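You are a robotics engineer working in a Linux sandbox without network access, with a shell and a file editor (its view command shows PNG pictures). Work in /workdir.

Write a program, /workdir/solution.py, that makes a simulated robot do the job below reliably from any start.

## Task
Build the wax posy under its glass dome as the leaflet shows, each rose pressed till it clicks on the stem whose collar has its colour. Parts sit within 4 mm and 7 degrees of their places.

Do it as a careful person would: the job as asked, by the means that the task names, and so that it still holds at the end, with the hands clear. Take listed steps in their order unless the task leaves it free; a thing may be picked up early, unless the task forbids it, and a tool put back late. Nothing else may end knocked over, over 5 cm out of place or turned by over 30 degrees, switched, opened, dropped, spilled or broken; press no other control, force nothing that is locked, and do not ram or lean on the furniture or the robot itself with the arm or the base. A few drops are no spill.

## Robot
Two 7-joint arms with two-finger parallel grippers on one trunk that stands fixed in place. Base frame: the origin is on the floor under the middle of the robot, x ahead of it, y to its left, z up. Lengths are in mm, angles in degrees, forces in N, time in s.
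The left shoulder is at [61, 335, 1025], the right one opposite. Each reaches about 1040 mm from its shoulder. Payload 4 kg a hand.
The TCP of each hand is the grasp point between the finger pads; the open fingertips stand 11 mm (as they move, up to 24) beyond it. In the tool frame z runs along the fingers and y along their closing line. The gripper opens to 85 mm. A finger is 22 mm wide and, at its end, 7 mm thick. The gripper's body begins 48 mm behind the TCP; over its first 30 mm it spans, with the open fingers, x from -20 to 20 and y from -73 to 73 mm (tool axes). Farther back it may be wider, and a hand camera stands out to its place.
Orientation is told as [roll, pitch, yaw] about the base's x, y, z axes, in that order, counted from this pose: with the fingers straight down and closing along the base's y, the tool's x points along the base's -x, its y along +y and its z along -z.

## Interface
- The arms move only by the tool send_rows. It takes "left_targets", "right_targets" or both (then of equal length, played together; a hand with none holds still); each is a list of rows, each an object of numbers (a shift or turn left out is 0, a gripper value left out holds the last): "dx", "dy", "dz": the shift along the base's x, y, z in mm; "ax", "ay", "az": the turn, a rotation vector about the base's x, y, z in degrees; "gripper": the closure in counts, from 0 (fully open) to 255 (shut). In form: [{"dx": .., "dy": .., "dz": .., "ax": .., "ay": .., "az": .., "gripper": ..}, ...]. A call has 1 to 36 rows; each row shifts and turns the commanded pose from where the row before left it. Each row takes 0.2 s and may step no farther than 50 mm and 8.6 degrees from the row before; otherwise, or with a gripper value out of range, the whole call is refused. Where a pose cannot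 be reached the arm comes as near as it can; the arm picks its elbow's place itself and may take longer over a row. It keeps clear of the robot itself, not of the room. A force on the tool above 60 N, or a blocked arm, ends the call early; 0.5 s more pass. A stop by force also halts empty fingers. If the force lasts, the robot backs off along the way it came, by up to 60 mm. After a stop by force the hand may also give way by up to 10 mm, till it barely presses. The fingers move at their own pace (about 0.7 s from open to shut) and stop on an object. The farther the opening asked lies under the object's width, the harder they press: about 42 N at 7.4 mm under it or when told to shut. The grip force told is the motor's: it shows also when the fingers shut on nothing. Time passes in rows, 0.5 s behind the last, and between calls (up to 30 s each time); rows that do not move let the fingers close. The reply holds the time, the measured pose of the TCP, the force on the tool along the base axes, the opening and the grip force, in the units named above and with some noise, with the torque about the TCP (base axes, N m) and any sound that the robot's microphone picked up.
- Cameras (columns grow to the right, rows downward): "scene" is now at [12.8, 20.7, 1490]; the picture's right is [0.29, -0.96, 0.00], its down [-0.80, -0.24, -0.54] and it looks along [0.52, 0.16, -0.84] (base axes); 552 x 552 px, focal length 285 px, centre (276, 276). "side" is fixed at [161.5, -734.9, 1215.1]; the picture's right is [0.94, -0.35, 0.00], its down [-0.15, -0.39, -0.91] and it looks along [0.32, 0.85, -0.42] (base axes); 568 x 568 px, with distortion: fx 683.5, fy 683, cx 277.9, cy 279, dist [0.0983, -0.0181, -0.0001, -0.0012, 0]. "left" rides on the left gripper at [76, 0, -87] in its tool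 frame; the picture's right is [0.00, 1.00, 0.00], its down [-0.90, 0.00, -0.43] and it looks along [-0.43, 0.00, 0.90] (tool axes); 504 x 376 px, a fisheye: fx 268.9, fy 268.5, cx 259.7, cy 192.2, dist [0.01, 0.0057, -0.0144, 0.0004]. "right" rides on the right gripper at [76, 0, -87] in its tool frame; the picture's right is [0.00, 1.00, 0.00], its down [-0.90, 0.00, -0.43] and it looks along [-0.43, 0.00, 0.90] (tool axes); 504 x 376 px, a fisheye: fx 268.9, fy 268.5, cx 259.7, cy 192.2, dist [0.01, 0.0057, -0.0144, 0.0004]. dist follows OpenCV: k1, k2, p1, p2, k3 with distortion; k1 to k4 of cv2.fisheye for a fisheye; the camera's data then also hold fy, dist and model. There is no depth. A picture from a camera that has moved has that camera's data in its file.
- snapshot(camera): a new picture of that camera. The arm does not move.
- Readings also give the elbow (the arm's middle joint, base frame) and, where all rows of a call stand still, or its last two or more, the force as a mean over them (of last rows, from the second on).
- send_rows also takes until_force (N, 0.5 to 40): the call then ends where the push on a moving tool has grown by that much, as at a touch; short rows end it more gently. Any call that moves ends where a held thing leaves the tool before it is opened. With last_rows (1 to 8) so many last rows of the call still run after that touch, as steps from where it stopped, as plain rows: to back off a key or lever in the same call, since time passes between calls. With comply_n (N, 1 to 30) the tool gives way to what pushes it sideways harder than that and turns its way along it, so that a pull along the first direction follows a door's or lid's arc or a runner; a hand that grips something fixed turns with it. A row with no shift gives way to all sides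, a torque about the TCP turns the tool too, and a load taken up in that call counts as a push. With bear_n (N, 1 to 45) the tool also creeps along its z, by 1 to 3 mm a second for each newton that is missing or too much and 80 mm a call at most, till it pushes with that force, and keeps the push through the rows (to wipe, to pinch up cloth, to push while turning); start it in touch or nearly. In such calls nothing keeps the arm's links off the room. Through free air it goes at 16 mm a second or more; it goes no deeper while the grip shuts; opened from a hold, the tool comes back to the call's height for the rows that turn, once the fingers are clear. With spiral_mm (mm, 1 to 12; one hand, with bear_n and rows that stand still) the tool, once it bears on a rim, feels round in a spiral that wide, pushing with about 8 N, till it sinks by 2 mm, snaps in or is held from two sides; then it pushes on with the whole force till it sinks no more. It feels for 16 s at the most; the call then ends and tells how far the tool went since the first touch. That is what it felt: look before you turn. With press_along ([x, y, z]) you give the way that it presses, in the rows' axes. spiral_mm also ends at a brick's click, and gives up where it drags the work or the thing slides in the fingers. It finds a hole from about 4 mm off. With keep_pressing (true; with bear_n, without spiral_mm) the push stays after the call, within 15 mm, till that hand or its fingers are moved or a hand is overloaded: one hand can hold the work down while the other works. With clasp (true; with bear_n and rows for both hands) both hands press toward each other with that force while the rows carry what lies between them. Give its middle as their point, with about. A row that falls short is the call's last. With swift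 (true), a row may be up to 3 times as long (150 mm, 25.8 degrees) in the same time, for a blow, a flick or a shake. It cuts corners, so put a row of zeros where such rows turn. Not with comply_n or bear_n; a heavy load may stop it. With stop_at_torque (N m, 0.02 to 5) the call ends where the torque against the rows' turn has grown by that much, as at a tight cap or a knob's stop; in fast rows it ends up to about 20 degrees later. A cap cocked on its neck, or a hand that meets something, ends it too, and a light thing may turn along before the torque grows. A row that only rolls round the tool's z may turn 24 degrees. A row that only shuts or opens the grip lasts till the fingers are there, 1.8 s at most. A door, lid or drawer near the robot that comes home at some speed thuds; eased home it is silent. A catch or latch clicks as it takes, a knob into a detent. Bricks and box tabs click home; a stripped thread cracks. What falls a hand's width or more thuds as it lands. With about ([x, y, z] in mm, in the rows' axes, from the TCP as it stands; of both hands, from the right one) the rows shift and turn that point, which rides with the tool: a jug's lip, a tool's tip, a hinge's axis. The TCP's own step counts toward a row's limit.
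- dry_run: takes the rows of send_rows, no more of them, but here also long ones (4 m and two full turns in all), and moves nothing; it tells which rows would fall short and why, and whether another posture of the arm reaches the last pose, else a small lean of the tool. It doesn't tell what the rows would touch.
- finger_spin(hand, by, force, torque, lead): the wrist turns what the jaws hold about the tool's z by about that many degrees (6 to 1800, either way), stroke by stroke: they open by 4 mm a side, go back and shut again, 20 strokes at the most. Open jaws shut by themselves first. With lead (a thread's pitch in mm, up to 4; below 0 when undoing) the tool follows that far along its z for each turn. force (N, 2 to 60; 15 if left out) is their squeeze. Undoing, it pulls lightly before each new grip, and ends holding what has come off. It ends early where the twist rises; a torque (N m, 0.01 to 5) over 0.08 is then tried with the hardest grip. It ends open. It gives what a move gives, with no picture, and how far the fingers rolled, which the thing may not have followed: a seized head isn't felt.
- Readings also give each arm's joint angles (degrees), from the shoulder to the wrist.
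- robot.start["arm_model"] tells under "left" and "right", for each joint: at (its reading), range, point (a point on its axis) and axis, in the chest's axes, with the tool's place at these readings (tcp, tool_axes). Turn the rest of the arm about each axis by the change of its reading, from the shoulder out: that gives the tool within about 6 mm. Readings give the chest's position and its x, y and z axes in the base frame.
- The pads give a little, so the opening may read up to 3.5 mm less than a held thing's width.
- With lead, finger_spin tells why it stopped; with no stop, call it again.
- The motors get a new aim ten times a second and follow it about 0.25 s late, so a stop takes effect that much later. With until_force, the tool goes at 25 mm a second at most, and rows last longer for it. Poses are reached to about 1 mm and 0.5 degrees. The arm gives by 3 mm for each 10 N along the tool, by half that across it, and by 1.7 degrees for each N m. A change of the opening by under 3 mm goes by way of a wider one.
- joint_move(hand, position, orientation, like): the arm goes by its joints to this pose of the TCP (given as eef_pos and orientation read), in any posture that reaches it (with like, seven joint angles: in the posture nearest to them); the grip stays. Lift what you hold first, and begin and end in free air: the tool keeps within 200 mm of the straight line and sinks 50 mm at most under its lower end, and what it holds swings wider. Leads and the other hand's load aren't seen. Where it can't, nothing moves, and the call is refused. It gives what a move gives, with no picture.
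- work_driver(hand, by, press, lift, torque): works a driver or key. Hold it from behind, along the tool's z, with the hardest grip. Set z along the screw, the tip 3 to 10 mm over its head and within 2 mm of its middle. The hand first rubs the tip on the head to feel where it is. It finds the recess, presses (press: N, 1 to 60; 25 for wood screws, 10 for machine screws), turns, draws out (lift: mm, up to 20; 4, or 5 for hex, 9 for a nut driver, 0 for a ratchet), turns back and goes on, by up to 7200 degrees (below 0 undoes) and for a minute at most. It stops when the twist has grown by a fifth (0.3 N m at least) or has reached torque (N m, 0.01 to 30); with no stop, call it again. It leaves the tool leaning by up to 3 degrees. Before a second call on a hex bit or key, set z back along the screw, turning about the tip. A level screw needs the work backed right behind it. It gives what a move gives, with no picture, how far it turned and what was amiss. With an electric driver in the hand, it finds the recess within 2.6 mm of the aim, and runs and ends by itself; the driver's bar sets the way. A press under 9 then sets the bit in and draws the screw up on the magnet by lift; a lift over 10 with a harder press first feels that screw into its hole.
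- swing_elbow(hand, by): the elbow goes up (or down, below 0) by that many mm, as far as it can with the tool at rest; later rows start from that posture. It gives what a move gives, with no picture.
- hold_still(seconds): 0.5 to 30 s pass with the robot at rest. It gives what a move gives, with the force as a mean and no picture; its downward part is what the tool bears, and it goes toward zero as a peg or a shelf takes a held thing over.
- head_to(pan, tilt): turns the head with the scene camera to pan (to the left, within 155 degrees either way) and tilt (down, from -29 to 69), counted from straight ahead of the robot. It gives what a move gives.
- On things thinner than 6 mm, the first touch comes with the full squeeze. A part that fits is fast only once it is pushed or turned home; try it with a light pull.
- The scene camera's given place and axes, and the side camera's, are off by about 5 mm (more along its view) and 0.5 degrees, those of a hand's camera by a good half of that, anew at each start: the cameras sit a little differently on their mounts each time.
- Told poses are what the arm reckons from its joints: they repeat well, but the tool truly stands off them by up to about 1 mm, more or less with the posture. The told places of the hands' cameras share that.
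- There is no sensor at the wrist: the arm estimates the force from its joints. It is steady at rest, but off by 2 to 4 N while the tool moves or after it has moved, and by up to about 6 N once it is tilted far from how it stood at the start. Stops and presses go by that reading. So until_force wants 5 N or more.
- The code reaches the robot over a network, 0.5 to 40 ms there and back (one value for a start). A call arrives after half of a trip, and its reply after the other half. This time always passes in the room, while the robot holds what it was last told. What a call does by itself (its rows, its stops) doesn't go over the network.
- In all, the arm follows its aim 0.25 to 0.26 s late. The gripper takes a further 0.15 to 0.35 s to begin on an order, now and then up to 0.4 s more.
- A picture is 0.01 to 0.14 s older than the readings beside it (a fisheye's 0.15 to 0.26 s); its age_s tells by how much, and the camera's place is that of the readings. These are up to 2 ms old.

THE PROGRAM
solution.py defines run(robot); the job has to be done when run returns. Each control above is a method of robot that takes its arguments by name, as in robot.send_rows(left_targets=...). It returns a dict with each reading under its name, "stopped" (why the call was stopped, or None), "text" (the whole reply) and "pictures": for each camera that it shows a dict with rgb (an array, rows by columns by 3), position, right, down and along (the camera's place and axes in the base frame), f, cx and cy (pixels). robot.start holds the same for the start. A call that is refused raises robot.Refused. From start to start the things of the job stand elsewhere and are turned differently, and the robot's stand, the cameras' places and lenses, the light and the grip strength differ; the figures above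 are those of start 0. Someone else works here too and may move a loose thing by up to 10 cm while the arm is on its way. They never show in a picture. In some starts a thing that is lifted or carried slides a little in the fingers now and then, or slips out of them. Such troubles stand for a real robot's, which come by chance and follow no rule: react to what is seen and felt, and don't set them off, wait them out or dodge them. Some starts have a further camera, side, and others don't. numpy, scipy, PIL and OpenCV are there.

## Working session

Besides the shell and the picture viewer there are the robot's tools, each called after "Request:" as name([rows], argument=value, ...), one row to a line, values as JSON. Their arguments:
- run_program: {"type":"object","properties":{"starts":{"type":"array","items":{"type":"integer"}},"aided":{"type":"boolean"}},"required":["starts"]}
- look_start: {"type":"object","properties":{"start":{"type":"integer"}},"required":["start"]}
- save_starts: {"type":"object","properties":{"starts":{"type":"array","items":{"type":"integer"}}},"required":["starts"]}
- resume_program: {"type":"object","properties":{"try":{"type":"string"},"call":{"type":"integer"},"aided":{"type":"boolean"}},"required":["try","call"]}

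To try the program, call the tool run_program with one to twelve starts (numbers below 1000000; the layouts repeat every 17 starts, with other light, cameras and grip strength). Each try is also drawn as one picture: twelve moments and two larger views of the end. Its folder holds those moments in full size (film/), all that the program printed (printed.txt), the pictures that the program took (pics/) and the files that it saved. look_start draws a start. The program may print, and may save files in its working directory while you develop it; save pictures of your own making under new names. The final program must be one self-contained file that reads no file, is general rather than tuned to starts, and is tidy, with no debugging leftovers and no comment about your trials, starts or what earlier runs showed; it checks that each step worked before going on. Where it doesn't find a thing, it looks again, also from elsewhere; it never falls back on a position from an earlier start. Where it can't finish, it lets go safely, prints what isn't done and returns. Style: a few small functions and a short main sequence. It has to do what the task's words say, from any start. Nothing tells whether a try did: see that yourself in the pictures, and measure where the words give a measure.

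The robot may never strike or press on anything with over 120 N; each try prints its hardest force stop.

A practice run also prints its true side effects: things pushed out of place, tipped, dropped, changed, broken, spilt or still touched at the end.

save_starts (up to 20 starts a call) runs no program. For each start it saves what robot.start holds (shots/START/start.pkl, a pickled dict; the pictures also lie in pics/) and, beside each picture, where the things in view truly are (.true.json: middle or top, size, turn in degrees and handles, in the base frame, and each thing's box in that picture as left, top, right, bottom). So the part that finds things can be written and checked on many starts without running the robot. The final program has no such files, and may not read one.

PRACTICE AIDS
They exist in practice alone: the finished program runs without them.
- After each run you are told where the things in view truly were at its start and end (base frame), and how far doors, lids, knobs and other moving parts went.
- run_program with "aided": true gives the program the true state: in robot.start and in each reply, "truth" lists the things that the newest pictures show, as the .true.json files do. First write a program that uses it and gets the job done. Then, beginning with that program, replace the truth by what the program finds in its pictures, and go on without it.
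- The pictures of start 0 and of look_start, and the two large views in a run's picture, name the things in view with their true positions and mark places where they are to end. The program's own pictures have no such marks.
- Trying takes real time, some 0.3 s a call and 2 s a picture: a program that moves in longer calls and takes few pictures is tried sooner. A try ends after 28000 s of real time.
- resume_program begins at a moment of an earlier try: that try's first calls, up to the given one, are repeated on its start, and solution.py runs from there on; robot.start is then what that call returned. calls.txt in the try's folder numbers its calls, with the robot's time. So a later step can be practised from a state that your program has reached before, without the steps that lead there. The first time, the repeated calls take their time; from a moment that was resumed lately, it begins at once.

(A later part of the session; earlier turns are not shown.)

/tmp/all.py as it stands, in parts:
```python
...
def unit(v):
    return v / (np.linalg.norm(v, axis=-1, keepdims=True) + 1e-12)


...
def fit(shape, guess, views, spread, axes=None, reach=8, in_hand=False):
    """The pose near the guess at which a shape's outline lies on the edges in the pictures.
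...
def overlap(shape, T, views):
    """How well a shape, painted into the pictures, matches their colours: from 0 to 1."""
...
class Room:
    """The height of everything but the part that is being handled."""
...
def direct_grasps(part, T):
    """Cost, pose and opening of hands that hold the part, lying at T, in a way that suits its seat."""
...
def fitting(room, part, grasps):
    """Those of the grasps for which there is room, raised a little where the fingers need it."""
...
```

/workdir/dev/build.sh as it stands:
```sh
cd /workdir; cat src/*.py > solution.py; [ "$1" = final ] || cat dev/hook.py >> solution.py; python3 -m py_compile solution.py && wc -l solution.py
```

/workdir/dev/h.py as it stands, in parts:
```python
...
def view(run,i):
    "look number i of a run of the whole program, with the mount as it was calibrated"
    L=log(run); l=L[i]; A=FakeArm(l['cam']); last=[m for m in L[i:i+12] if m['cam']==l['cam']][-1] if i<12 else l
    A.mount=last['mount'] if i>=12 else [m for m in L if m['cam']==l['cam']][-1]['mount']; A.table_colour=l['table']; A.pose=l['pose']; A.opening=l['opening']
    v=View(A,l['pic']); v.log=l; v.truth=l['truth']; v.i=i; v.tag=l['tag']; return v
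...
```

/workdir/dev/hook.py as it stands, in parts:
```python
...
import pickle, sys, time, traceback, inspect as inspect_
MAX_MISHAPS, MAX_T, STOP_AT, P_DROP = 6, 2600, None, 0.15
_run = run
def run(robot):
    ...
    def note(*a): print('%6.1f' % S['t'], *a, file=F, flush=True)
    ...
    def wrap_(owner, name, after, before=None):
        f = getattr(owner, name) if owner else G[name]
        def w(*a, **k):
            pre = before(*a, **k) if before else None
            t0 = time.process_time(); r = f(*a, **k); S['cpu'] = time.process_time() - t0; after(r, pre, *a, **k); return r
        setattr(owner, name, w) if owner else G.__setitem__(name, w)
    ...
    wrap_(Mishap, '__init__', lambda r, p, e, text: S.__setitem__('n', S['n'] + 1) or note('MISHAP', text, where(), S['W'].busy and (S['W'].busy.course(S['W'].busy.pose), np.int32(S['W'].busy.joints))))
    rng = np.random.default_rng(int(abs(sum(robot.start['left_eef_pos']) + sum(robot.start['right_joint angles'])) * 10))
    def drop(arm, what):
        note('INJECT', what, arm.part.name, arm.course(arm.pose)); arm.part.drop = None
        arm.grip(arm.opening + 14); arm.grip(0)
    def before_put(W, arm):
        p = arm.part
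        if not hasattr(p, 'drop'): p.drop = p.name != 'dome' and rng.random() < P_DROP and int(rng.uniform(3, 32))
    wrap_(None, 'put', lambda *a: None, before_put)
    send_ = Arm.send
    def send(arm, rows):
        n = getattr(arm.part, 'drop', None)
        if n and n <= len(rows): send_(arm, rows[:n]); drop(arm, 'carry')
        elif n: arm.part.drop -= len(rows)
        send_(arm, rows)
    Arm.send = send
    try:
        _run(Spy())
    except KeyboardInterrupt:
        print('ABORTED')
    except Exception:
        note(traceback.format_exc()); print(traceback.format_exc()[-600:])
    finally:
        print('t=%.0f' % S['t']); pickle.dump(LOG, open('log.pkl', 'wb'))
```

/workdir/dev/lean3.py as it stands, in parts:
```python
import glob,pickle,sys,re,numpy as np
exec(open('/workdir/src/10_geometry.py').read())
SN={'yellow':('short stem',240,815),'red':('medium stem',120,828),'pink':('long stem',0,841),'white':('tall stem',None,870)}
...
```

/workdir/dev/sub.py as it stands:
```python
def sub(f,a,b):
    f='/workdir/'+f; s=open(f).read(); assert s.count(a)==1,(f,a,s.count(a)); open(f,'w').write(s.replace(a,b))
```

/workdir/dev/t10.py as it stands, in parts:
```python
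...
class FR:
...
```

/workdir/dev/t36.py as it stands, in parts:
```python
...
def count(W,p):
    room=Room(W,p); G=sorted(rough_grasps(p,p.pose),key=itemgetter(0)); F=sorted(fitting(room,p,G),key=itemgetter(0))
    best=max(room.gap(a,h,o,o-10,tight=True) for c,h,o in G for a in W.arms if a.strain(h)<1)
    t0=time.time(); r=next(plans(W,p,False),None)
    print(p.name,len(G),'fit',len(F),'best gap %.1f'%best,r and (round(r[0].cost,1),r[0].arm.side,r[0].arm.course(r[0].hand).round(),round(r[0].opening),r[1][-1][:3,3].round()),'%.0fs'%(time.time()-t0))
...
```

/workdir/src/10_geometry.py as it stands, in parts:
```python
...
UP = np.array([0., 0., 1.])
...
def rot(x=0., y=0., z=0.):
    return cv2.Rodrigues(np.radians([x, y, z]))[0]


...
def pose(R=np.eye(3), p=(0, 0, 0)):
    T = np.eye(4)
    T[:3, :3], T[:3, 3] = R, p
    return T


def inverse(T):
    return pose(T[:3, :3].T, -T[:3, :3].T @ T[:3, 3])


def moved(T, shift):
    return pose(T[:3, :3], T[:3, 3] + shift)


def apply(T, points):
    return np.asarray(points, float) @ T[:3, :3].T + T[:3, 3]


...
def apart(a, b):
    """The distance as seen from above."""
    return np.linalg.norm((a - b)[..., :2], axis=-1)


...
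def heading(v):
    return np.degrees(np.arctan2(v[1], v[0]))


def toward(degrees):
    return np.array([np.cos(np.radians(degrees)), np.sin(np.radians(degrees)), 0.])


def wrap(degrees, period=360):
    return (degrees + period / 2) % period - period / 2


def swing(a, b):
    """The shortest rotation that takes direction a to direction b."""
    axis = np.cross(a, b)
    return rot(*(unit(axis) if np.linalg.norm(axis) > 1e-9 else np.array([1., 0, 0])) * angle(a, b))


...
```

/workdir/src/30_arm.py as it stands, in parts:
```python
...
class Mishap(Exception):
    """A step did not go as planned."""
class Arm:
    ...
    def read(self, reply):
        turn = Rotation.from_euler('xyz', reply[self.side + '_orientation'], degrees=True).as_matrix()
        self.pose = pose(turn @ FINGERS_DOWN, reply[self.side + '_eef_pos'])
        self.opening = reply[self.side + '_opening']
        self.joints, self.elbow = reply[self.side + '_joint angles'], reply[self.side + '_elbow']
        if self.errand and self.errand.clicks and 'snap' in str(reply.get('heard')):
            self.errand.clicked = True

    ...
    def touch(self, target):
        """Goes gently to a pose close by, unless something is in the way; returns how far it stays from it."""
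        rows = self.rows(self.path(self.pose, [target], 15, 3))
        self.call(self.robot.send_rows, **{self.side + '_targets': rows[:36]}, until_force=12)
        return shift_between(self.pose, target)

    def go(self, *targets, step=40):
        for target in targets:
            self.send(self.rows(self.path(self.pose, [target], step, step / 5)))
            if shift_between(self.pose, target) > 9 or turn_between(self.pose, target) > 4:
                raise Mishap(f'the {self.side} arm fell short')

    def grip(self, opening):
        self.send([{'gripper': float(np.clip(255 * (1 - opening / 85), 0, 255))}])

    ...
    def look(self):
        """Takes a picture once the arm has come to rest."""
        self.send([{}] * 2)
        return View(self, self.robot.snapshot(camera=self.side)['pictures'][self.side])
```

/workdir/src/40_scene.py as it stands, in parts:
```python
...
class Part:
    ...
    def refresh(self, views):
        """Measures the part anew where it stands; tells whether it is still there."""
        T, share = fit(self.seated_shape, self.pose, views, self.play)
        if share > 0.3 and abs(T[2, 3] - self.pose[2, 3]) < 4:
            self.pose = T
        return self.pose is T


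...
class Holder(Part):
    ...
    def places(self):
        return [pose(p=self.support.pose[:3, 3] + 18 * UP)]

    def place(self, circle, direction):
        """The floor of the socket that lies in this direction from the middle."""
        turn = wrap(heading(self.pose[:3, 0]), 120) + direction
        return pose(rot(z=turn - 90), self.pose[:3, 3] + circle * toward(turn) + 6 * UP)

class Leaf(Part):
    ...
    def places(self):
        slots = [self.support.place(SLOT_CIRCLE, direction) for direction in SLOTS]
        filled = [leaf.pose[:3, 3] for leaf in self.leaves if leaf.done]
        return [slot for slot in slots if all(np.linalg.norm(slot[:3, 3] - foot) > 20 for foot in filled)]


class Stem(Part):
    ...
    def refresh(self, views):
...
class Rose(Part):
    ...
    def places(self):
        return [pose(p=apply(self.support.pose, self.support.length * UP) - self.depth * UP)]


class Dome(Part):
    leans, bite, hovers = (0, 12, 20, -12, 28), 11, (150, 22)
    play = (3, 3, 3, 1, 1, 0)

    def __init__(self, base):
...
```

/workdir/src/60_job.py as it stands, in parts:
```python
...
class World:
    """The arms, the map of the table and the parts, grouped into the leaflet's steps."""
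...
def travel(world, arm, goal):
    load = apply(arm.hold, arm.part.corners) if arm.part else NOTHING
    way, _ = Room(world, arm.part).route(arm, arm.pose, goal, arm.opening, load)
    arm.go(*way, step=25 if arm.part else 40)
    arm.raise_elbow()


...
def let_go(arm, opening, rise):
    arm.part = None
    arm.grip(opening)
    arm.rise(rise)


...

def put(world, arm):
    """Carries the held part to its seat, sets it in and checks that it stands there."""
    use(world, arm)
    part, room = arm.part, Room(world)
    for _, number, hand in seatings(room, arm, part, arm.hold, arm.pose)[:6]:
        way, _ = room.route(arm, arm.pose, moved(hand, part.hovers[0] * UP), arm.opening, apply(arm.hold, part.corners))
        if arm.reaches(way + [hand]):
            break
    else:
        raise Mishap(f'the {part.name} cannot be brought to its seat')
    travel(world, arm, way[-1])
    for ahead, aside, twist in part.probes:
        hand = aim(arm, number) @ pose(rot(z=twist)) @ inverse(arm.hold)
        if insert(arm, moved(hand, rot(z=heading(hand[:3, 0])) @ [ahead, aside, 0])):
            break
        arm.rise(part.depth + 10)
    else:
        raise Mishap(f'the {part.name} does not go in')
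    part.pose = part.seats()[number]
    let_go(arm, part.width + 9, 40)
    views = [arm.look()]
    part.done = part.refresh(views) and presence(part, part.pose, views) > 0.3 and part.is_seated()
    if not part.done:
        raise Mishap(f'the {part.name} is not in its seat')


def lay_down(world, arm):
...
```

```bash
cd /workdir; sed -n 1,239p src/50_plan.py | awk '/^def rough_grasps/{skip=1} /^def seatings/{skip=0} /^def lay_downs/{skip=1} /^def fitting/{skip=0} !skip'
```

```text
# ---------------------------------------------------------------- planning

# Sideways and upward, for the fingers, their links and the rest of the arm: first the ample ones, then the least.
MARGINS = ((2, 0.8), (4, 3), (10, 8), (0, 0.3), (2, 1), (4, 4))
NOTHING, FOREARM = np.zeros((0, 3)), lathe((45, -35), (0, -55), count=8)
CAMERA = (76, 0, -87)
STEEPEST = 60    # how far a hand may lean close over the table
Plan = namedtuple('Plan', 'cost arm part hand opening direct')


def shell(low, high, step):
    """Points on the faces of a box."""
    points = box(*(np.linspace(a, b, round((b - a) / step) + 2) for a, b in zip(low, high)))
    return points[((points == low) | (points == high)).any(1)]


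def strip(width, *corners):
    """Points on a bent strip that runs through corners given as (y, z)."""
    line = np.vstack([np.linspace(a, b, 6) for a, b in zip(corners, corners[1:])])
    return np.array([(x, y, z) for x in np.linspace(-width / 2, width / 2, 5) for y, z in line])


@cache
def hand_points(opening):
    """Points on the hand and the wrist, in the tool's frame, and for each the margin that it needs."""
    y, z = opening / 2, fingertip(opening)
    pads = [PAD_FACE + [0, y + depth, z] for depth in (0, 3.3, 6.6)]
    finger = np.vstack([*pads, shell(*finger_boxes(opening)[1], 5)])
    links = np.vstack([strip(28, (y + 14, z - 35), (y + 31, z - 46), (61 + 0.3 * y, -60 - 0.56 * y), (38, -92)),
                       strip(39, (y + 13, z - 39), (y + 2, z - 39), (0, -46)), strip(39, (y + 13, z - 39), (38, -75))])
    rest = np.vstack([lathe(*((38 if z > -150 else 50, z) for z in range(-78, -380, -14)), count=18),
                      shell((-56, -38, -122), (-30, 38, -79), 14), shell((37, -46, -160), (72, 46, -135), 14),
                      shell((38, -13, -113), (96, 13, -80), 14)])
    return (np.vstack([finger, mirrored(finger, 1), links, mirrored(links, 1), rest]),
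            np.repeat([0, 1, 2], [2 * len(finger), 2 * len(links), len(rest)]))


def detours(arm, start, goal):
    """Level ways from over the start to over the goal: straight on, or bent round whatever may stand between."""
    for z in [max(start[2, 3], goal[2, 3])] + [goal[2, 3] + 50] * int(start[2, 3] > goal[2, 3] + 100):
        first, last = (moved(T, (z - T[2, 3]) * UP) for T in (start, goal))
        middle = arm.path(start, [last], 1e9, 1e9, least=2)[0]
        middle = moved(middle, [100, 0, z - middle[2, 3]])
        leave, come = (moved(T, [-100, -60 * T[1, 2], 0]) for T in (first, last))
        for via in ([], [come], [leave], [middle], [leave, come]):
            yield [first, *via, last]


class Room:
    """The height of everything but the part that is being handled."""

    def __init__(self, world, without=None):
        self.world, self.spots = world, {}
        self.relief = world.table.relief.copy() if world.table else np.zeros(GRID.shape[:2], np.float32)
        for part in world.parts:
            if part is not without and part.pose is not None:
                emboss(self.relief, part.bulk, part.pose)
        self.grown = np.array([cv2.dilate(self.relief, disc(aside)) + up for aside, up in MARGINS])
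        self.ground = world.table and Ground(world.table.height, self.grown[0])

    def gap(self, arm, T, *openings, tight=False, load=None):
        """How far the arm could sink from this pose. With a load, given as points, all margins are wide."""
        points, levels = map(np.concatenate, zip(*(hand_points(round(opening)) for opening in openings)))
        wrist = arm.shoulder + arm.span(T)
        forearm = np.linspace(wrist, (wrist + arm.top_elbow(T)) / 2 - 40 * UP, 6)[:, None] + FOREARM
        points = np.vstack([apply(T, points if load is None else np.vstack([points, load])), *forearm])
        levels = np.r_[levels, [2] * (len(points) - len(levels))] + 3 * tight if load is None else 2
        return (points[:, 2] - self.grown[(levels, *cells(points))]).min()

    def catches(self, T, opening):
        """Whether fingers that shut at this pose would catch something else."""
        depths = fingertip(opening) - np.array([8, 20, 32])
        between = apply(T, box((-9, 0, 9), np.linspace(-opening / 2, opening / 2, 15), depths))
        return (between[:, 2] < self.relief[cells(between)]).any()

    def hides(self, point, hand):
        """Whether something stands between a point and the camera of a hand at this pose."""
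        sight = np.linspace(point, apply(hand, CAMERA), 60)
        sight = sight[apart(sight, point) > 12]
        return (sight[:, 2] < self.grown[(1, *cells(sight))]).any()

    def spacious(self, arm, T):
        """The nearest pose within easy reach at which the open hand has room."""
        options = [moved(T, [ahead, 0, 0]) for ahead in range(-120, 100, 20)]
        options = [moved(option, max(0, 5 - self.gap(arm, option, 85, load=NOTHING)) * UP) for option in options]
        return min(options, key=lambda option: np.linalg.norm(option - T) + 2000 * max(0, arm.strain(option) - 0.95))

    def route(self, arm, start, goal, opening, load=NOTHING):
        """Waypoints up, across and down to the goal, as low as is safe, and the highest strain on the way."""
        def gap(T):
            if min(np.linalg.norm((T - end)[:2, 3]) for end in (start, goal)) > 15:
                return self.gap(arm, T, opening, load=load)
            room = self.gap(arm, T, opening, tight=True)
            return room if room > -300 else 0    # no rise helps a hand that stands beside the wall

        ways = []
        for way in detours(arm, start, goal):
            across = [T for T in arm.path(start, way, 12, 3) if abs(T[2, 3] - way[0][2, 3]) < 0.01]
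            rise = np.clip(4 - min(map(gap, across)), 0, 300)
            strain = max(arm.strain(moved(T, rise * UP)) for T in across[::-3]) + (rise == 300)
            strain -= max(0, arm.strain(start) - 1)
            score = -rise - 30 * (len(way) - 2) - 2000 * max(0, strain - 1)
            ways.append((score, [moved(T, rise * UP) for T in way] + [goal], strain))
            if score > -90:
                break
        return best_first(ways)[0][1:]


def direct_grasps(part, T):
    """Cost, pose and opening of hands that hold the part, lying at T, in a way that suits its seat."""
    upright = T[2, 2] > 0.9
    for side in range(0, 360, 15) if upright and len(part.spins) > 1 else (90, -90):
        for rank, lean in enumerate(part.leans):
            R = T[:3, :3] @ hand_turn(side, -lean)
            for extra, pad in [(0, (0, 0, -part.bite)), (1, (-4.6, 0, -6))][:1 if upright else 2]:
                if R[2, 2] < -0.47 and (upright or R[2, 2] > -0.9):
                    hand = pose(R, apply(T, part.grip) - R @ (pad + fingertip(part.width) * UP))
                    for room in (13, 8):
                        yield min(rank, 3) + rank / 4 + extra + 3 * (room < 10), hand, part.width + room


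def seatings(room, arm, part, hold, start, tight=True):
    """Numbers of the seats that the arm can serve with the part held so, and the hand there; the best first."""
    options, openings = [], (part.width, part.width + 9)
    for number, seat in enumerate(part.seats()):
        hand = seat @ inverse(hold)
        strain = max(arm.strain(hand), arm.strain(moved(hand, part.hovers[0] * UP)))
        if strain < 1 and room.gap(arm, hand, *openings, tight=tight) > 0:
            turn = abs(arm.course(hand)[3] - arm.course(start)[3])
            outside = hand[:2, 0] @ (seat[:2, 3] - part.support.pose[:2, 3]) / SOCKET_CIRCLE
            gap = np.clip(room.gap(arm, hand, *openings), -6, 6)
            hidden = part.clicks and room.hides(seat[:3, 3] - 7 * UP, moved(hand, part.hovers[1] * UP))
            cost = 4 * strain ** 4 + turn / 120 + outside - gap / 2 + 5 * (gap < 0) + 4 * hidden
            options.append((-cost, number, hand))
    return best_first(options)


def clearance(mask):
    """For each cell of the grid, how far it lies within the mask."""
    return CELL * cv2.distanceTransform(np.uint8(mask), cv2.DIST_L2, 5)


def free_spots(room, part, near):
    """Spots on the bare table with room for the part and a hand, each with all headings; the best first."""
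    table = room.world.table
    free = clearance(table.bare & (room.relief <= table.height + 1) & (distances(table.middle) < KIT_RADIUS - 20))
    airy = clearance(table.top & (room.relief < table.height + 50))
    size = np.ptp(part.corners[:, 0]) / 2 + 30
    merit = np.minimum(free, size + 20) / 10 + np.minimum(airy, 120) / 40 - distances(near) / 150
    merit -= sum(3 * (distances(spot) < 60) for spot in part.laid_at)
    spots = [(merit[cells(spot)], spot) for spot in GRID[::15, ::15][free[::15, ::15] > size]]
    return product([spot for _, spot in best_first(spots)[:80]], range(0, 360, 30))


def handy_spots(room, part, tilt, near):
    """Those spots and headings at which the part, lying at this tilt, is easy to take again."""
    lying = part.resting(tilt, 0, UP, 0)
    grasps, lowest, count = (rough_grasps, 0, 1) if tilt < 0 else (direct_grasps, -3, 24)
    grasps = ((hand, opening) for _, hand, opening in sorted(grasps(part, lying), key=itemgetter(0))
              if apply(hand, hand_points(round(opening))[0])[:, 2].min() > lowest)
    onward = [(arm, inverse(lying) @ hand, opening) for hand, opening in islice(grasps, count)
              for arm in room.world.arms if tilt < 0 or seatings(room, arm, part, inverse(hand) @ lying, arm.pose)]
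    for spot, turn in free_spots(room, part, near):
        T = part.resting(tilt, turn, spot, room.world.table.height + 4)
        if any(arm.strain(T @ grasp) < 0.88 and room.gap(arm, T @ grasp, opening + 14) > 0
               for arm, grasp, opening in onward):
            yield spot, turn


def fitting(room, part, grasps):
    """Those of the grasps for which there is room, raised a little where the fingers need it."""
    for (cost, hand, opening), arm in product(grasps, room.world.arms):
        strain = arm.strain(hand)
        rise = max(0, -room.gap(arm, hand, opening, opening - 10, tight=True)) if strain < 1 else 99
        if rise < 5.5 and not room.catches(moved(hand, rise * UP), opening):
            hand = moved(hand, rise * UP)
            crowded = np.clip(-room.gap(arm, hand, opening), 0, 6)
            turn = abs(arm.course(hand)[3] - arm.course(arm.pose)[3])
            failures = sum(np.linalg.norm((hand - other) * [20, 20, 20, 1]) < 10 for other in part.failures)
            cost += 4 * strain ** 4 + turn / 200 + 1.5 * (arm is not room.world.busy) + (rise ** 2 + crowded) / 2
            yield cost + 4 * failures, arm, hand, opening


def plans(world, part, direct, limit):
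    """Ways to take the part for less than a limit of cost, roughly the best first, each with a way to put it down."""
    room = Room(world, part)
    grasps = (direct_grasps if direct else rough_grasps)(part, part.pose)
    options = sorted((option for option in fitting(room, part, grasps) if option[0] < limit), key=itemgetter(0))[:80]
    for tight, (cost, arm, hand, opening) in product((False, True), options):
        hold = inverse(hand) @ part.pose
        if direct:
            goals = [goal for *_, goal in seatings(room, arm, part, hold, hand, tight)]
        else:
            goals = lay_downs(room, arm, part, hold, opening - 7, hand[:3, 3], tight)
        for goal in islice(goals, 2):
            there, strain = room.route(arm, arm.pose, moved(hand, 70 * UP), opening)
            onward, more = room.route(arm, hand, moved(goal, 45 * UP), opening - 7, apply(hold, part.corners))
            if max(strain, more) < 1.1:
                yield Plan(cost, arm, part, hand, opening, direct), there + [hand] + onward + [goal]
```

```bash
cd /workdir; cp -r src dev/src_v1; python3 - <<'E'
exec(open('/workdir/dev/sub.py').read())
sub('src/40_scene.py','''        return [pose(p=self.support.pose[:3, 3] + 18 * UP)]
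''','''        return [pose(p=self.support.pose[:3, 3] + 18 * UP)]

    def righted(self, T):
        """A pose that moves with the holder while that is turned to the leaflet's heading."""
        return turned(T, rot(z=-wrap(heading(self.pose[:3, 0]), 120)), self.pose[:3, 3])
''')
sub('src/40_scene.py','''        return [pose(p=apply(self.support.pose, self.support.length * UP) - self.depth * UP)]
''','''        return [pose(p=apply(self.support.pose, self.support.length * UP) - self.depth * UP)]

    def righted(self, T):
        """A pose that moves with the rose while its stem is stood upright in the socket."""
        socket = self.support.places()[0][:3, 3] + self.support.depth / 2 * UP
        return turned(T, swing(apply(self.pose, self.mark) - socket, UP), socket)
''')
sub('src/10_geometry.py','''def apply(T, points):''','''def turned(T, R, pivot):
    return pose(R, pivot - R @ pivot) @ T


def apply(T, points):''')
sub('src/60_job.py','''def put(world, arm):''','''def true_up(world, arm, part):
    """Rights the holder or a rose, without lifting it, if it has turned or tipped within the play of its seat."""
    for _ in range(3):
        if np.linalg.norm(apply(part.righted(part.pose) - part.pose, part.corners), axis=1).max() < 2.8:
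            return
        grasps = fitting(Room(world, part), part, direct_grasps(part, part.pose))
        grasps = [(cost, inverse(part.pose) @ hand, opening) for cost, taker, hand, opening in grasps if taker is arm]
        if not grasps:
            return
        _, local, opening = min(grasps, key=itemgetter(0))
        arm.grip(opening)
        travel(world, arm, moved(part.pose @ local, 35 * UP))
        if part.refresh([arm.look()]) and arm.touch(part.pose @ local) < 2:
            arm.grip(0)
            if abs(arm.opening - part.width) < 3.5:
                arm.go(part.righted(arm.pose))
                part.pose = part.righted(part.pose)
        let_go(arm, opening, 40)
        part.refresh([arm.look()])


def put(world, arm):''')
sub('src/60_job.py','''        raise Mishap(f'the {part.name} is not in its seat')
''','''        raise Mishap(f'the {part.name} is not in its seat')
    true_up(world, arm, part if part.clicks else world.holder)
''')
sub('dev/hook.py','''    wrap_(None, 'put', lambda *a: None, before_put)
''','''    wrap_(None, 'put', lambda *a: None, before_put)
    true_up_ = G['true_up']
    def state(W, part):
        t = {x['name']: x for x in S['truth']}; h, q = t.get(NAMES['holder']), t.get(NAMES[part.name])
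        est = np.linalg.norm(apply(part.righted(part.pose) - part.pose, part.corners), axis=1).max()
        if not h or not q: return 'est %.1f ?' % est
        y = wrap(h['yaw'] - 30, 120); d = getattr(part.support, 'direction', None)
        so = np.array(h['centre']) + (0 if d is None else 29.1) * toward(y + (d or 0))
        return 'est %.1f true %.1f t%d yaw %d' % (est, apart(np.array(q['centre']), so), q['tilt'], y)
    def true_up(W, arm, part):
        def one(tag):
            a, n = state(W, part), len(LOG); true_up_(W, arm, part)
            if len(LOG) > n or part.clicks: note('TRUE', tag, part.name, a, '->', state(W, part), 'cycles', (len(LOG) - n) // 2)
        one('nat')
        k = sum(p.done for p in W.parts)
        for _ in range(PERTURB * part.clicks or (PERTURB > 0 and k in (4, 5, 6))):
            a = rng.uniform(0, 360); real = part.righted; count = [0]
            R = rot(*(1.7 if part.name[0] == 'w' else 3.2) * toward(a)) if part.clicks else rot(z=rng.choice([-6, 6]))
            pivot = part.support.places()[0][:3, 3] + part.support.depth / 2 * UP if part.clicks else part.pose[:3, 3]
            def fake(T):
                count[0] += 1
                return turned(real(T), R, pivot) if count[0] <= 3 else T
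            part.righted = fake
            try: true_up_(W, arm, part)
            finally: del part.righted
            one('inj')
    G['true_up'] = true_up
''')
sub('dev/hook.py','MAX_MISHAPS, MAX_T, STOP_AT, P_DROP = 6, 2600, None, 0.15','MAX_MISHAPS, MAX_T, STOP_AT, P_DROP, PERTURB = 6, 2600, None, 0, 2')
E
awk 'length>120' src/*.py; sh dev/build.sh; sed -n 6,8p dev/numbers.txt
```

```text
1738 solution.py
[976268, 755354, 697300, 228322, 202568, 769621, 219519, 427124, 333047, 24192, 402562, 462420]
[185066, 162491, 294089, 72733, 369894, 335912, 910853, 672106, 653203, 3940, 664170, 755478]
[788612, 376618, 73713, 345493, 396069, 912088, 341161, 535778, 776057, 351993, 206032, 536309]
```

Request:
run_program(starts=[141332,495764,454900,80314], aided=true)

```text
start 141332: the program ran to its end; ended at 1033 s after 1004 calls; force stops 0; side effects: none; picture: runs/031_start141332/film.png
truly, at the start (base frame, mm): green stem holder middle [426.0, 131.0, 756.0], turned -89.0 degrees; short stem middle [539.0, -176.0, 771.0], turned -84.0 degrees; medium stem middle [548.0, -255.0, 777.0], turned -84.0 degrees; long stem middle [544.0, -215.0, 784.0], turned -84.0 degrees; tall stem middle [553.0, -295.0, 798.0], turned -84.0 degrees; wax leaf middle [416.0, -66.0, 743.0], turned 124.0 degrees; wax leaf middle [440.0, -370.0, 743.0], turned -136.0 degrees; wax leaf middle [508.0, -367.0, 743.0], turned -105.0 degrees; glass dome middle [598.0, 110.0, 831.0], turned 89.0 degrees; yellow wax rose middle [396.0, 39.0, 757.0], turned -102.0 degrees; red wax rose middle [395.0, -111.0, 757.0], turned 159.0 degrees; pink wax rose middle [455.0, -250.0, 767.0], turned -76.0 degrees; white wax rose middle [472.0, -174.0, 757.0], turned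 -48.0 degrees; rose rest middle [429.0, -242.0, 749.0], turned -88.0 degrees; walnut base middle [550.0, -50.0, 753.0], turned -90.0 degrees; stem rest middle [546.0, -235.0, 752.0], turned -84.0 degrees
truly, at the end (base frame, mm): green stem holder middle [551.0, -50.0, 774.0], turned -91.0 degrees; short stem middle [536.0, -75.0, 785.0], turned -83.0 degrees; medium stem middle [536.0, -26.0, 792.0], turned 110.0 degrees; long stem middle [581.0, -51.0, 798.0], turned -98.0 degrees; tall stem middle [551.0, -50.0, 812.0], turned -84.0 degrees; wax leaf middle [572.0, -16.0, 787.0], turned -31.0 degrees; wax leaf middle [570.0, -85.0, 787.0], turned -151.0 degrees; wax leaf middle [511.0, -49.0, 787.0], turned 89.0 degrees; glass dome middle [551.0, -49.0, 849.0], turned 30.0 degrees; yellow wax rose middle [536.0, -75.0, 815.0], turned -131.0 degrees; red wax rose middle [535.0, -28.0, 828.0], turned -37.0 degrees; pink wax rose middle [582.0, -53.0, 841.0], turned -1.0 degrees; white wax rose middle [551.0, -50.0, 870.0], turned -34.0 degrees; red collar middle [430.0, 470.0, 747.0], turned -76.0 degrees; mould foot middle [550.0, 590.0, 754.0], turned -90.0 degrees; black centring cap middle [525.0, 445.0, 748.0], turned -99.0 degrees
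The posy stands under its dome.
t=1032

start 495764: the program ran to its end; ended at 1370 s after 1183 calls; force stops 0; side effects: none; picture: runs/031_start495764/film.png
truly, at the start (base frame, mm): green stem holder middle [429.0, 107.0, 756.0], turned 166.0 degrees; short stem middle [610.0, -85.0, 771.0], turned -90.0 degrees; medium stem middle [610.0, -165.0, 777.0], turned -90.0 degrees; long stem middle [610.0, -125.0, 784.0], turned -90.0 degrees; tall stem middle [610.0, -205.0, 798.0], turned -90.0 degrees; wax leaf middle [704.0, -230.0, 743.0], turned 97.0 degrees; wax leaf middle [806.0, -267.0, 743.0], turned -154.0 degrees; wax leaf middle [707.0, -265.0, 743.0], turned -81.0 degrees; glass dome middle [613.0, 248.0, 831.0], turned 23.0 degrees; yellow wax rose middle [445.0, 9.0, 757.0], turned -135.0 degrees; red wax rose middle [436.0, -232.0, 757.0], turned 68.0 degrees; pink wax rose middle [443.0, -128.0, 767.0], turned 166.0 degrees; white wax rose middle [507.0, -247.0, 757.0], turned 11.0 degrees; walnut base middle [600.0, 50.0, 753.0], turned -90.0 degrees; rose rest middle [495.0, -136.0, 749.0], turned -91.0 degrees; leaflet middle [787.0, 41.0, 888.0], turned -89.0 degrees
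truly, at the end (base frame, mm): green stem holder middle [601.0, 50.0, 774.0], turned 149.0 degrees; short stem middle [586.0, 25.0, 785.0], turned -151.0 degrees; medium stem middle [587.0, 75.0, 791.0], turned 90.0 degrees; long stem middle [630.0, 49.0, 798.0], turned -122.0 degrees; tall stem middle [601.0, 49.0, 812.0], turned -89.0 degrees; wax leaf middle [620.0, 15.0, 787.0], turned -151.0 degrees; wax leaf middle [561.0, 50.0, 787.0], turned 89.0 degrees; wax leaf middle [622.0, 84.0, 787.0], turned -31.0 degrees; glass dome middle [601.0, 50.0, 849.0], turned -34.0 degrees; yellow wax rose middle [586.0, 25.0, 815.0], turned -165.0 degrees; red wax rose middle [587.0, 75.0, 828.0], turned -112.0 degrees; pink wax rose middle [630.0, 49.0, 841.0], turned -149.0 degrees; white wax rose middle [601.0, 47.0, 870.0], turned 87.0 degrees; red collar middle [480.0, 570.0, 747.0], turned -76.0 degrees; black centring cap middle [575.0, 545.0, 748.0], turned -99.0 degrees; brass wick pin middle [670.0, 567.0, 807.0], turned -90.0 degrees
Looking round again, as the leaf is no longer held.
The posy stands under its dome.
t=1370

start 454900: the program ran to its end; ended at 1017 s after 1016 calls; force stops 0; side effects: none; picture: runs/031_start454900/film.png
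truly, at the start (base frame, mm): green stem holder middle [441.0, 55.0, 756.0], turned 170.0 degrees; short stem middle [600.0, -121.0, 771.0], turned -98.0 degrees; medium stem middle [588.0, -200.0, 777.0], turned -98.0 degrees; long stem middle [594.0, -160.0, 784.0], turned -98.0 degrees; tall stem middle [582.0, -239.0, 798.0], turned -98.0 degrees; wax leaf middle [479.0, -81.0, 743.0], turned 131.0 degrees; wax leaf middle [620.0, 153.0, 743.0], turned 80.0 degrees; wax leaf middle [550.0, 129.0, 743.0], turned 117.0 degrees; glass dome middle [585.0, 293.0, 831.0], turned 98.0 degrees; yellow wax rose middle [615.0, -317.0, 757.0], turned -58.0 degrees; red wax rose middle [507.0, -288.0, 757.0], turned 111.0 degrees; pink wax rose middle [431.0, -223.0, 767.0], turned 12.0 degrees; white wax rose middle [434.0, -75.0, 757.0], turned 22.0 degrees; rose rest middle [481.0, -186.0, 749.0], turned -93.0 degrees; stem rest middle [591.0, -180.0, 752.0], turned -98.0 degrees; walnut base middle [600.0, 0.0, 753.0], turned -90.0 degrees
truly, at the end (base frame, mm): green stem holder middle [600.0, 0.0, 774.0], turned 151.0 degrees; short stem middle [586.0, -26.0, 785.0], turned 83.0 degrees; medium stem middle [587.0, 25.0, 792.0], turned 81.0 degrees; long stem middle [630.0, 0.0, 798.0], turned -126.0 degrees; tall stem middle [601.0, 0.0, 812.0], turned -98.0 degrees; wax leaf middle [561.0, -1.0, 787.0], turned 91.0 degrees; wax leaf middle [621.0, -34.0, 787.0], turned -149.0 degrees; wax leaf middle [620.0, 34.0, 787.0], turned -29.0 degrees; glass dome middle [601.0, -1.0, 849.0], turned 23.0 degrees; yellow wax rose middle [586.0, -26.0, 815.0], turned 123.0 degrees; red wax rose middle [589.0, 25.0, 828.0], turned -45.0 degrees; pink wax rose middle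 [630.0, 0.0, 841.0], turned 86.0 degrees; white wax rose middle [603.0, 0.0, 870.0], turned 67.0 degrees; red collar middle [480.0, 520.0, 747.0], turned -76.0 degrees; black centring cap middle [575.0, 495.0, 748.0], turned -99.0 degrees; mould foot middle [600.0, 640.0, 754.0], turned -90.0 degrees
The posy stands under its dome.
t=1017

start 80314: the program ran to its end; ended at 1113 s after 1025 calls; force stops 0; side effects: none; picture: runs/031_start80314/film.png
truly, at the start (base frame, mm): green stem holder middle [329.0, 318.0, 756.0], turned 56.0 degrees; short stem middle [456.0, -70.0, 771.0], turned -95.0 degrees; medium stem middle [449.0, -149.0, 777.0], turned -95.0 degrees; long stem middle [452.0, -109.0, 784.0], turned -95.0 degrees; tall stem middle [446.0, -189.0, 798.0], turned -95.0 degrees; wax leaf middle [533.0, -234.0, 743.0], turned 120.0 degrees; wax leaf middle [431.0, -257.0, 743.0], turned -145.0 degrees; wax leaf middle [509.0, -108.0, 748.0], turned 95.0 degrees; glass dome middle [478.0, 236.0, 831.0], turned -96.0 degrees; yellow wax rose middle [342.0, -272.0, 757.0], turned -20.0 degrees; red wax rose middle [330.0, 154.0, 757.0], turned 149.0 degrees; pink wax rose middle [488.0, -264.0, 757.0], turned -105.0 degrees; white wax rose middle [329.0, 54.0, 757.0], turned 146.0 degrees; leaf rest middle [525.0, -135.0, 751.0], turned -90.0 degrees; stem rest middle [451.0, -129.0, 752.0], turned -95.0 degrees; leaflet middle [630.0, 59.0, 888.0], turned -90.0 degrees
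truly, at the end (base frame, mm): green stem holder middle [451.0, 50.0, 774.0], turned 30.0 degrees; short stem middle [436.0, 26.0, 785.0], turned -126.0 degrees; medium stem middle [437.0, 77.0, 792.0], turned -125.0 degrees; long stem middle [480.0, 50.0, 798.0], turned -77.0 degrees; tall stem middle [451.0, 50.0, 812.0], turned -79.0 degrees; wax leaf middle [411.0, 51.0, 787.0], turned 90.0 degrees; wax leaf middle [471.0, 16.0, 787.0], turned -150.0 degrees; wax leaf middle [471.0, 85.0, 787.0], turned -30.0 degrees; glass dome middle [449.0, 50.0, 849.0], turned -96.0 degrees; yellow wax rose middle [436.0, 28.0, 815.0], turned 161.0 degrees; red wax rose middle [437.0, 79.0, 828.0], turned -31.0 degrees; pink wax rose middle [480.0, 51.0, 841.0], turned -31.0 degrees; white wax rose middle [451.0, 51.0, 870.0], turned 161.0 degrees; brass wick pin middle [520.0, 567.0, 807.0], turned -90.0 degrees; black centring cap middle [425.0, 545.0, 748.0], turned -99.0 degrees; red collar middle [330.0, 570.0, 747.0], turned -76.0 degrees
The posy stands under its dome.
t=1113
```

```bash
cd /workdir; for d in runs/031_*; do echo $d; grep -h "TRUE\|MISHAP\|Traceback" $d/trace.txt | cut -c1-120 | sed 's/TRUE //; s/ rose//; s/cycles/c/'; done
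```

```text
runs/031_start141332
 325.5 inj holder est 4.6 true 0.0 t0 yaw 6 -> est 0.2 true 0.0 t0 yaw 1 c 1
 456.9 inj holder est 4.8 true 0.0 t0 yaw -6 -> est 0.2 true 0.0 t0 yaw 0 c 1
 541.6 inj holder est 5.0 true 0.0 t0 yaw 6 -> est 0.0 true 0.0 t0 yaw 0 c 1
 686.8 nat yellow est 1.3 true 0.6 t0 yaw 0 -> est 1.3 true 0.6 t0 yaw 0 c 0
 686.8 inj yellow est 1.3 true 0.6 t0 yaw 0 -> est 1.3 true 0.6 t0 yaw 0 c 0
 710.5 inj yellow est 3.1 true 2.5 t4 yaw 0 -> est 0.8 true 0.6 t1 yaw 0 c 1
 747.4 nat red est 1.6 true 0.6 t1 yaw 0 -> est 1.6 true 0.6 t1 yaw 0 c 0
 747.4 inj red est 1.6 true 0.6 t1 yaw 0 -> est 1.6 true 0.6 t1 yaw 0 c 0
 783.6 inj red est 2.9 true 2.7 t3 yaw 0 -> est 0.2 true 1.3 t2 yaw 0 c 2
 827.7 nat pink est 4.7 true 4.0 t3 yaw 0 -> est 1.1 true 0.1 t0 yaw 0 c 1
 851.3 inj pink est 5.7 true 5.4 t4 yaw 0 -> est 2.3 true 3.1 t3 yaw 0 c 1
 875.5 inj pink est 7.4 true 5.3 t4 yaw 0 -> est 2.5 true 3.6 t3 yaw 0 c 1
 933.2 nat white est 1.5 true 2.0 t1 yaw 0 -> est 1.5 true 2.0 t1 yaw 0 c 0
 957.0 inj white est 3.7 true 2.8 t2 yaw 0 -> est 0.4 true 1.4 t1 yaw 0 c 1
 969.1 inj white est 1.9 true 1.0 t0 yaw -1 -> est 1.9 true 1.0 t0 yaw -1 c 0
runs/031_start454900
 239.0 inj holder est 4.4 true 0.0 t0 yaw 5 -> est 0.1 true 0.0 t0 yaw 0 c 1
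 358.1 inj holder est 4.8 true 0.0 t0 yaw -6 -> est 0.0 true 0.0 t0 yaw 0 c 1
 448.8 inj holder est 5.1 true 0.0 t0 yaw 6 -> est 0.0 true 0.0 t0 yaw -1 c 1
 619.6 nat yellow est 2.2 true 0.5 t0 yaw 0 -> est 2.2 true 0.5 t0 yaw 0 c 0
 643.3 inj yellow est 3.9 true 2.6 t3 yaw 0 -> est 0.9 true 0.5 t1 yaw 0 c 1
 666.5 inj yellow est 3.5 true 3.4 t4 yaw 0 -> est 1.4 true 0.5 t1 yaw 0 c 1
 739.2 nat red est 3.3 true 3.6 t4 yaw 1 -> est 0.9 true 2.0 t3 yaw 1 c 3
 762.4 inj red est 6.0 true 3.6 t3 yaw 1 -> est 0.5 true 2.0 t2 yaw 1 c 1
 785.7 inj red est 3.5 true 4.2 t3 yaw 1 -> est 1.3 true 2.4 t3 yaw 2 c 1
 816.8 nat pink est 0.8 true 1.0 t0 yaw 2 -> est 0.8 true 1.0 t0 yaw 2 c 0
 851.7 inj pink est 4.9 true 3.9 t3 yaw 1 -> est 2.6 true 3.6 t3 yaw 1 c 2
 874.4 inj pink est 4.4 true 4.6 t4 yaw 1 -> est 1.3 true 1.0 t0 yaw 1 c 1
 904.1 nat white est 1.2 true 0.0 t0 yaw 1 -> est 1.2 true 0.0 t0 yaw 1 c 0
 928.6 inj white est 3.7 true 2.8 t2 yaw 1 -> est 0.6 true 2.8 t2 yaw 1 c 1
 951.4 inj white est 2.9 true 3.2 t2 yaw 1 -> est 2.1 true 3.0 t1 yaw 1 c 1
runs/031_start495764
 269.3 MISHAP the leaf is no longer held send<send<go (array([610.2,  67.9, 859. ,  58.3,  18.5, -11.2]), array([45, 51,
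 681.6 inj holder est 4.8 true 0.0 t0 yaw 6 -> est 0.1 true 0.0 t0 yaw 0 c 1
 877.8 inj holder est 4.6 true 0.0 t0 yaw -6 -> est 1.8 true 0.0 t0 yaw -2 c 1
 938.4 inj holder est 4.4 true 0.0 t0 yaw 6 -> est 0.3 true 0.0 t0 yaw 0 c 1
1093.2 nat yellow est 1.5 true 0.9 t0 yaw -1 -> est 1.5 true 0.9 t0 yaw -1 c 0
1093.2 inj yellow est 1.5 true 0.9 t0 yaw -1 -> est 1.5 true 0.9 t0 yaw -1 c 0
1117.0 inj yellow est 3.7 true 3.2 t3 yaw -1 -> est 2.0 true 0.7 t0 yaw -2 c 1
1153.8 nat red est 2.1 true 1.8 t2 yaw -1 -> est 2.1 true 1.8 t2 yaw -1 c 0
1177.9 inj red est 3.9 true 2.6 t3 yaw -1 -> est 1.1 true 1.0 t0 yaw -1 c 1
1201.0 inj red est 5.1 true 3.8 t3 yaw -1 -> est 1.2 true 1.5 t1 yaw -1 c 1
1235.0 nat pink est 2.3 true 0.5 t1 yaw -1 -> est 2.3 true 0.5 t1 yaw -1 c 0
1259.4 inj pink est 4.9 true 4.6 t3 yaw -1 -> est 1.5 true 2.8 t2 yaw -2 c 1
1271.5 inj pink est 1.0 true 1.0 t1 yaw -1 -> est 1.0 true 1.0 t1 yaw -1 c 0
1306.8 nat white est 1.4 true 1.0 t0 yaw -1 -> est 1.4 true 1.0 t0 yaw -1 c 0
1320.4 inj white est 2.6 true 3.0 t2 yaw -1 -> est 2.6 true 3.0 t2 yaw -1 c 0
1320.4 inj white est 2.6 true 3.0 t2 yaw -1 -> est 2.6 true 3.0 t2 yaw -1 c 0
runs/031_start80314
 472.4 inj holder est 5.1 true 0.0 t0 yaw -6 -> est 0.3 true 0.0 t0 yaw 0 c 1
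 609.7 inj holder est 4.8 true 0.0 t0 yaw -6 -> est 0.0 true 0.0 t0 yaw 0 c 1
 665.5 inj holder est 5.2 true 0.0 t0 yaw 6 -> est 0.3 true 0.0 t0 yaw 0 c 1
 806.9 nat yellow est 1.3 true 1.0 t1 yaw 0 -> est 1.3 true 1.0 t1 yaw 0 c 0
 830.6 inj yellow est 4.4 true 2.5 t4 yaw 0 -> est 1.3 true 2.3 t3 yaw 0 c 1
 841.9 inj yellow est 2.1 true 3.2 t4 yaw 0 -> est 2.1 true 3.2 t4 yaw 0 c 0
 878.9 nat red est 0.6 true 0.6 t1 yaw 0 -> est 0.6 true 0.6 t1 yaw 0 c 0
 917.9 inj red est 4.8 true 3.6 t4 yaw 0 -> est 1.7 true 2.4 t3 yaw 0 c 2
 940.7 inj red est 3.3 true 3.2 t3 yaw 0 -> est 2.6 true 2.9 t3 yaw 0 c 1
 979.9 nat pink est 1.2 true 1.5 t1 yaw 0 -> est 1.2 true 1.5 t1 yaw 0 c 0
1003.2 inj pink est 4.3 true 3.5 t3 yaw 0 -> est 2.4 true 4.4 t4 yaw 0 c 1
1014.4 inj pink est 1.5 true 0.1 t0 yaw 0 -> est 1.5 true 0.1 t0 yaw 0 c 0
1056.0 nat white est 2.9 true 2.2 t1 yaw 0 -> est 0.4 true 1.0 t1 yaw 0 c 1
1067.6 inj white est 1.6 true 1.0 t0 yaw 0 -> est 1.6 true 1.0 t0 yaw 0 c 0
1067.6 inj white est 1.6 true 1.0 t0 yaw 0 -> est 1.6 true 1.0 t0 yaw 0 c 0
```

```bash
cd /workdir; sed -n 1,14p dev/t10.py | cut -c1-200; cat > dev/lean4.py <<'E'
exec(open('/workdir/dev/t10.py').read().split("def world_of")[0])
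import glob
SN={'yellow':240,'red':120,'pink':0,'white':None}
cases=[]
for r in sorted(glob.glob('/workdir/runs/031*')):
    run=r.split('/')[-1]; L=log(run)
    for i,l in enumerate(L):
        if l['part'] or not l['tag'].startswith(('true_up','put')): continue
        W=World(FR())
        for p,T,d in zip(W.parts,l['poses'],l['done']): p.pose=T; p.done=d
        roses=[p for p in W.parts if p.clicks and p.pose is not None and p.pose[2,3]>790]
        if not roses: continue
        p=roses[-1]; t={x['name']:x for x in l['truth']}; h=t.get('green stem holder'); q=t.get(p.colour+' wax rose')
        if not h or not q or l['done'][-2] and l['tag'].startswith('put'): continue
        d=SN[p.colour]; so=np.array(h['centre'])+(0 if d is None else 29.1)*toward(wrap(h['yaw']-30,120)+(d or 0))
        cases.append((W,p,view(run,i),(np.array(q['centre'])-so)[:2],q['tilt']))
print(len(cases))
def off(p,T): return (apply(T,(0,0,17))-p.support.places()[0][:3,3])[:2]
def upright(p): return pose(p=p.support.places()[0][:3,3]+(p.support.length-8)*UP)
def piv(p): return pose(p=p.support.places()[0][:3,3]+p.support.depth/2*UP)
def V0(W,p,v): return fit(p.shape,upright(p),[v],p.play)[0]
def V1(W,p,v,s=(.5,.5,.5,3,3,0),reach=8): return fit(p.shape,upright(p),[v],s,piv(p),reach)[0]
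def V2(W,p,v): return V1(W,p,v,reach=12)
def V3(W,p,v):
    G=[turned(upright(p),rot(*2*toward(a)),piv(p)[:3,3]) for a in (0,90,180,270)]+[upright(p)]
    return max((fit(p.shape,g,[v],(.5,.5,.5,3,3,0),piv(p)) for g in G),key=itemgetter(1))[0]
def V4(W,p,v):
    G=[turned(upright(p),rot(x,y),piv(p)[:3,3]) for x in np.arange(-4,4.1,1) for y in np.arange(-4,4.1,1)]
    return max(G,key=lambda g: overlap(p.shape,g,[v]))
def V5(W,p,v): return fit(p.shape,V4(W,p,v),[v],(.5,.5,.5,3,3,0),piv(p),4)[0]
def V6(W,p,v):
    W.holder.refresh([v]); return V1(W,p,v)
def V7(W,p,v): return V1(W,p,v,(.5,.5,1.5,3,3,0))
for f in (V0,V1,V2,V3,V4,V5,V7,V6):
    E=np.array([np.r_[off(p,f(W,p,v)),o,t,[unit(v.hand[:2,0])][0]] for W,p,v,o,t in cases]); e=E[:,:2]-E[:,2:4]; n=np.linalg.norm(E[:,:2],axis=1); m=np.linalg.norm(E[:,2:4],axis=1)
    ex=(e*E[:,5:]).sum(1); ey=np.cross(E[:,5:],e)
    print(f.__name__,'x %.2f+-%.2f y %.2f+-%.2f'%(ex.mean(),ex.std(),ey.mean(),ey.std()),'big(>=3): est',np.percentile(n[m>=3],[5,25,50]).round(1),'upright: est',np.percentile(n[E[:,4]<=1],[50,75,95]).round(1))
E
python3 dev/lean4.py 2>&1 | grep -v Warn
```

```text
# offline: plans for every part of every surveyed layout (perception from the stored survey)
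exec(open('/workdir/dev/t4.py').read().split("if __name__")[0])
class FR:
    Refused=Exception
    start={k:v for s,g in (('left',1),('right',-1)) for k,v in {s+'_orientation':[0,0,90*g],s+'_eef_pos':[390,510*g,1000],s+'_opening':85,s+'_joint angles':[0]*6+[120],s+'_elbow':[0,0,1400]}.items()}
def world_of(a):
    f='/tmp/w%s.pkl'%a; W=World(FR())
    if not os.path.exists(f):
        V=load(SURVEYS[int(a)]); tr=truths(V); V=[v for v in V if v.tag=='survey']
        for A in {v.arm for v in V}: calibrate(A,[v for v in V if v.arm is A])
        W.base.pose=pose(p=np.array([t for t in tr if t['name']=='walnut base'][0]['centre'])-13*UP); W.table=Table(V,W.base.pose)
        for p in W.parts[1:]: find(W,p,V,p.rests)
        W.table.add_strangers(W.parts)
        for p in W.parts[1:]:
  ex=(e*E[:,5:]).sum(1); ey=np.cross(E[:,5:],e)
128
V0 x 0.50+-0.59 y -0.05+-0.77 big(>=3): est [2.1 2.6 3. ] upright: est [1.  1.3 2.3]
V1 x 0.10+-0.68 y -0.09+-0.77 big(>=3): est [2.3 2.6 3.5] upright: est [1.1 1.5 2.4]
V2 x 0.09+-0.69 y -0.09+-0.77 big(>=3): est [2.3 2.6 3.5] upright: est [1.1 1.5 2.4]
V3 x 0.09+-0.70 y -0.09+-0.77 big(>=3): est [2.3 2.6 3.4] upright: est [1.1 1.6 2.4]
V4 x -0.64+-1.11 y -0.20+-0.83 big(>=3): est [2.4 3.3 4. ] upright: est [1.6 2.2 2.8]
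V5 x 0.05+-0.72 y -0.09+-0.78 big(>=3): est [2.3 2.7 3.6] upright: est [1.1 1.6 2.4]
V7 x 0.56+-0.57 y -0.06+-0.76 big(>=3): est [2.1 2.5 3.1] upright: est [1.  1.4 2.5]
V6 x 0.30+-0.61 y -0.28+-0.59 big(>=3): est [2.3 2.8 3.4] upright: est [1.  1.3 2.1]
```

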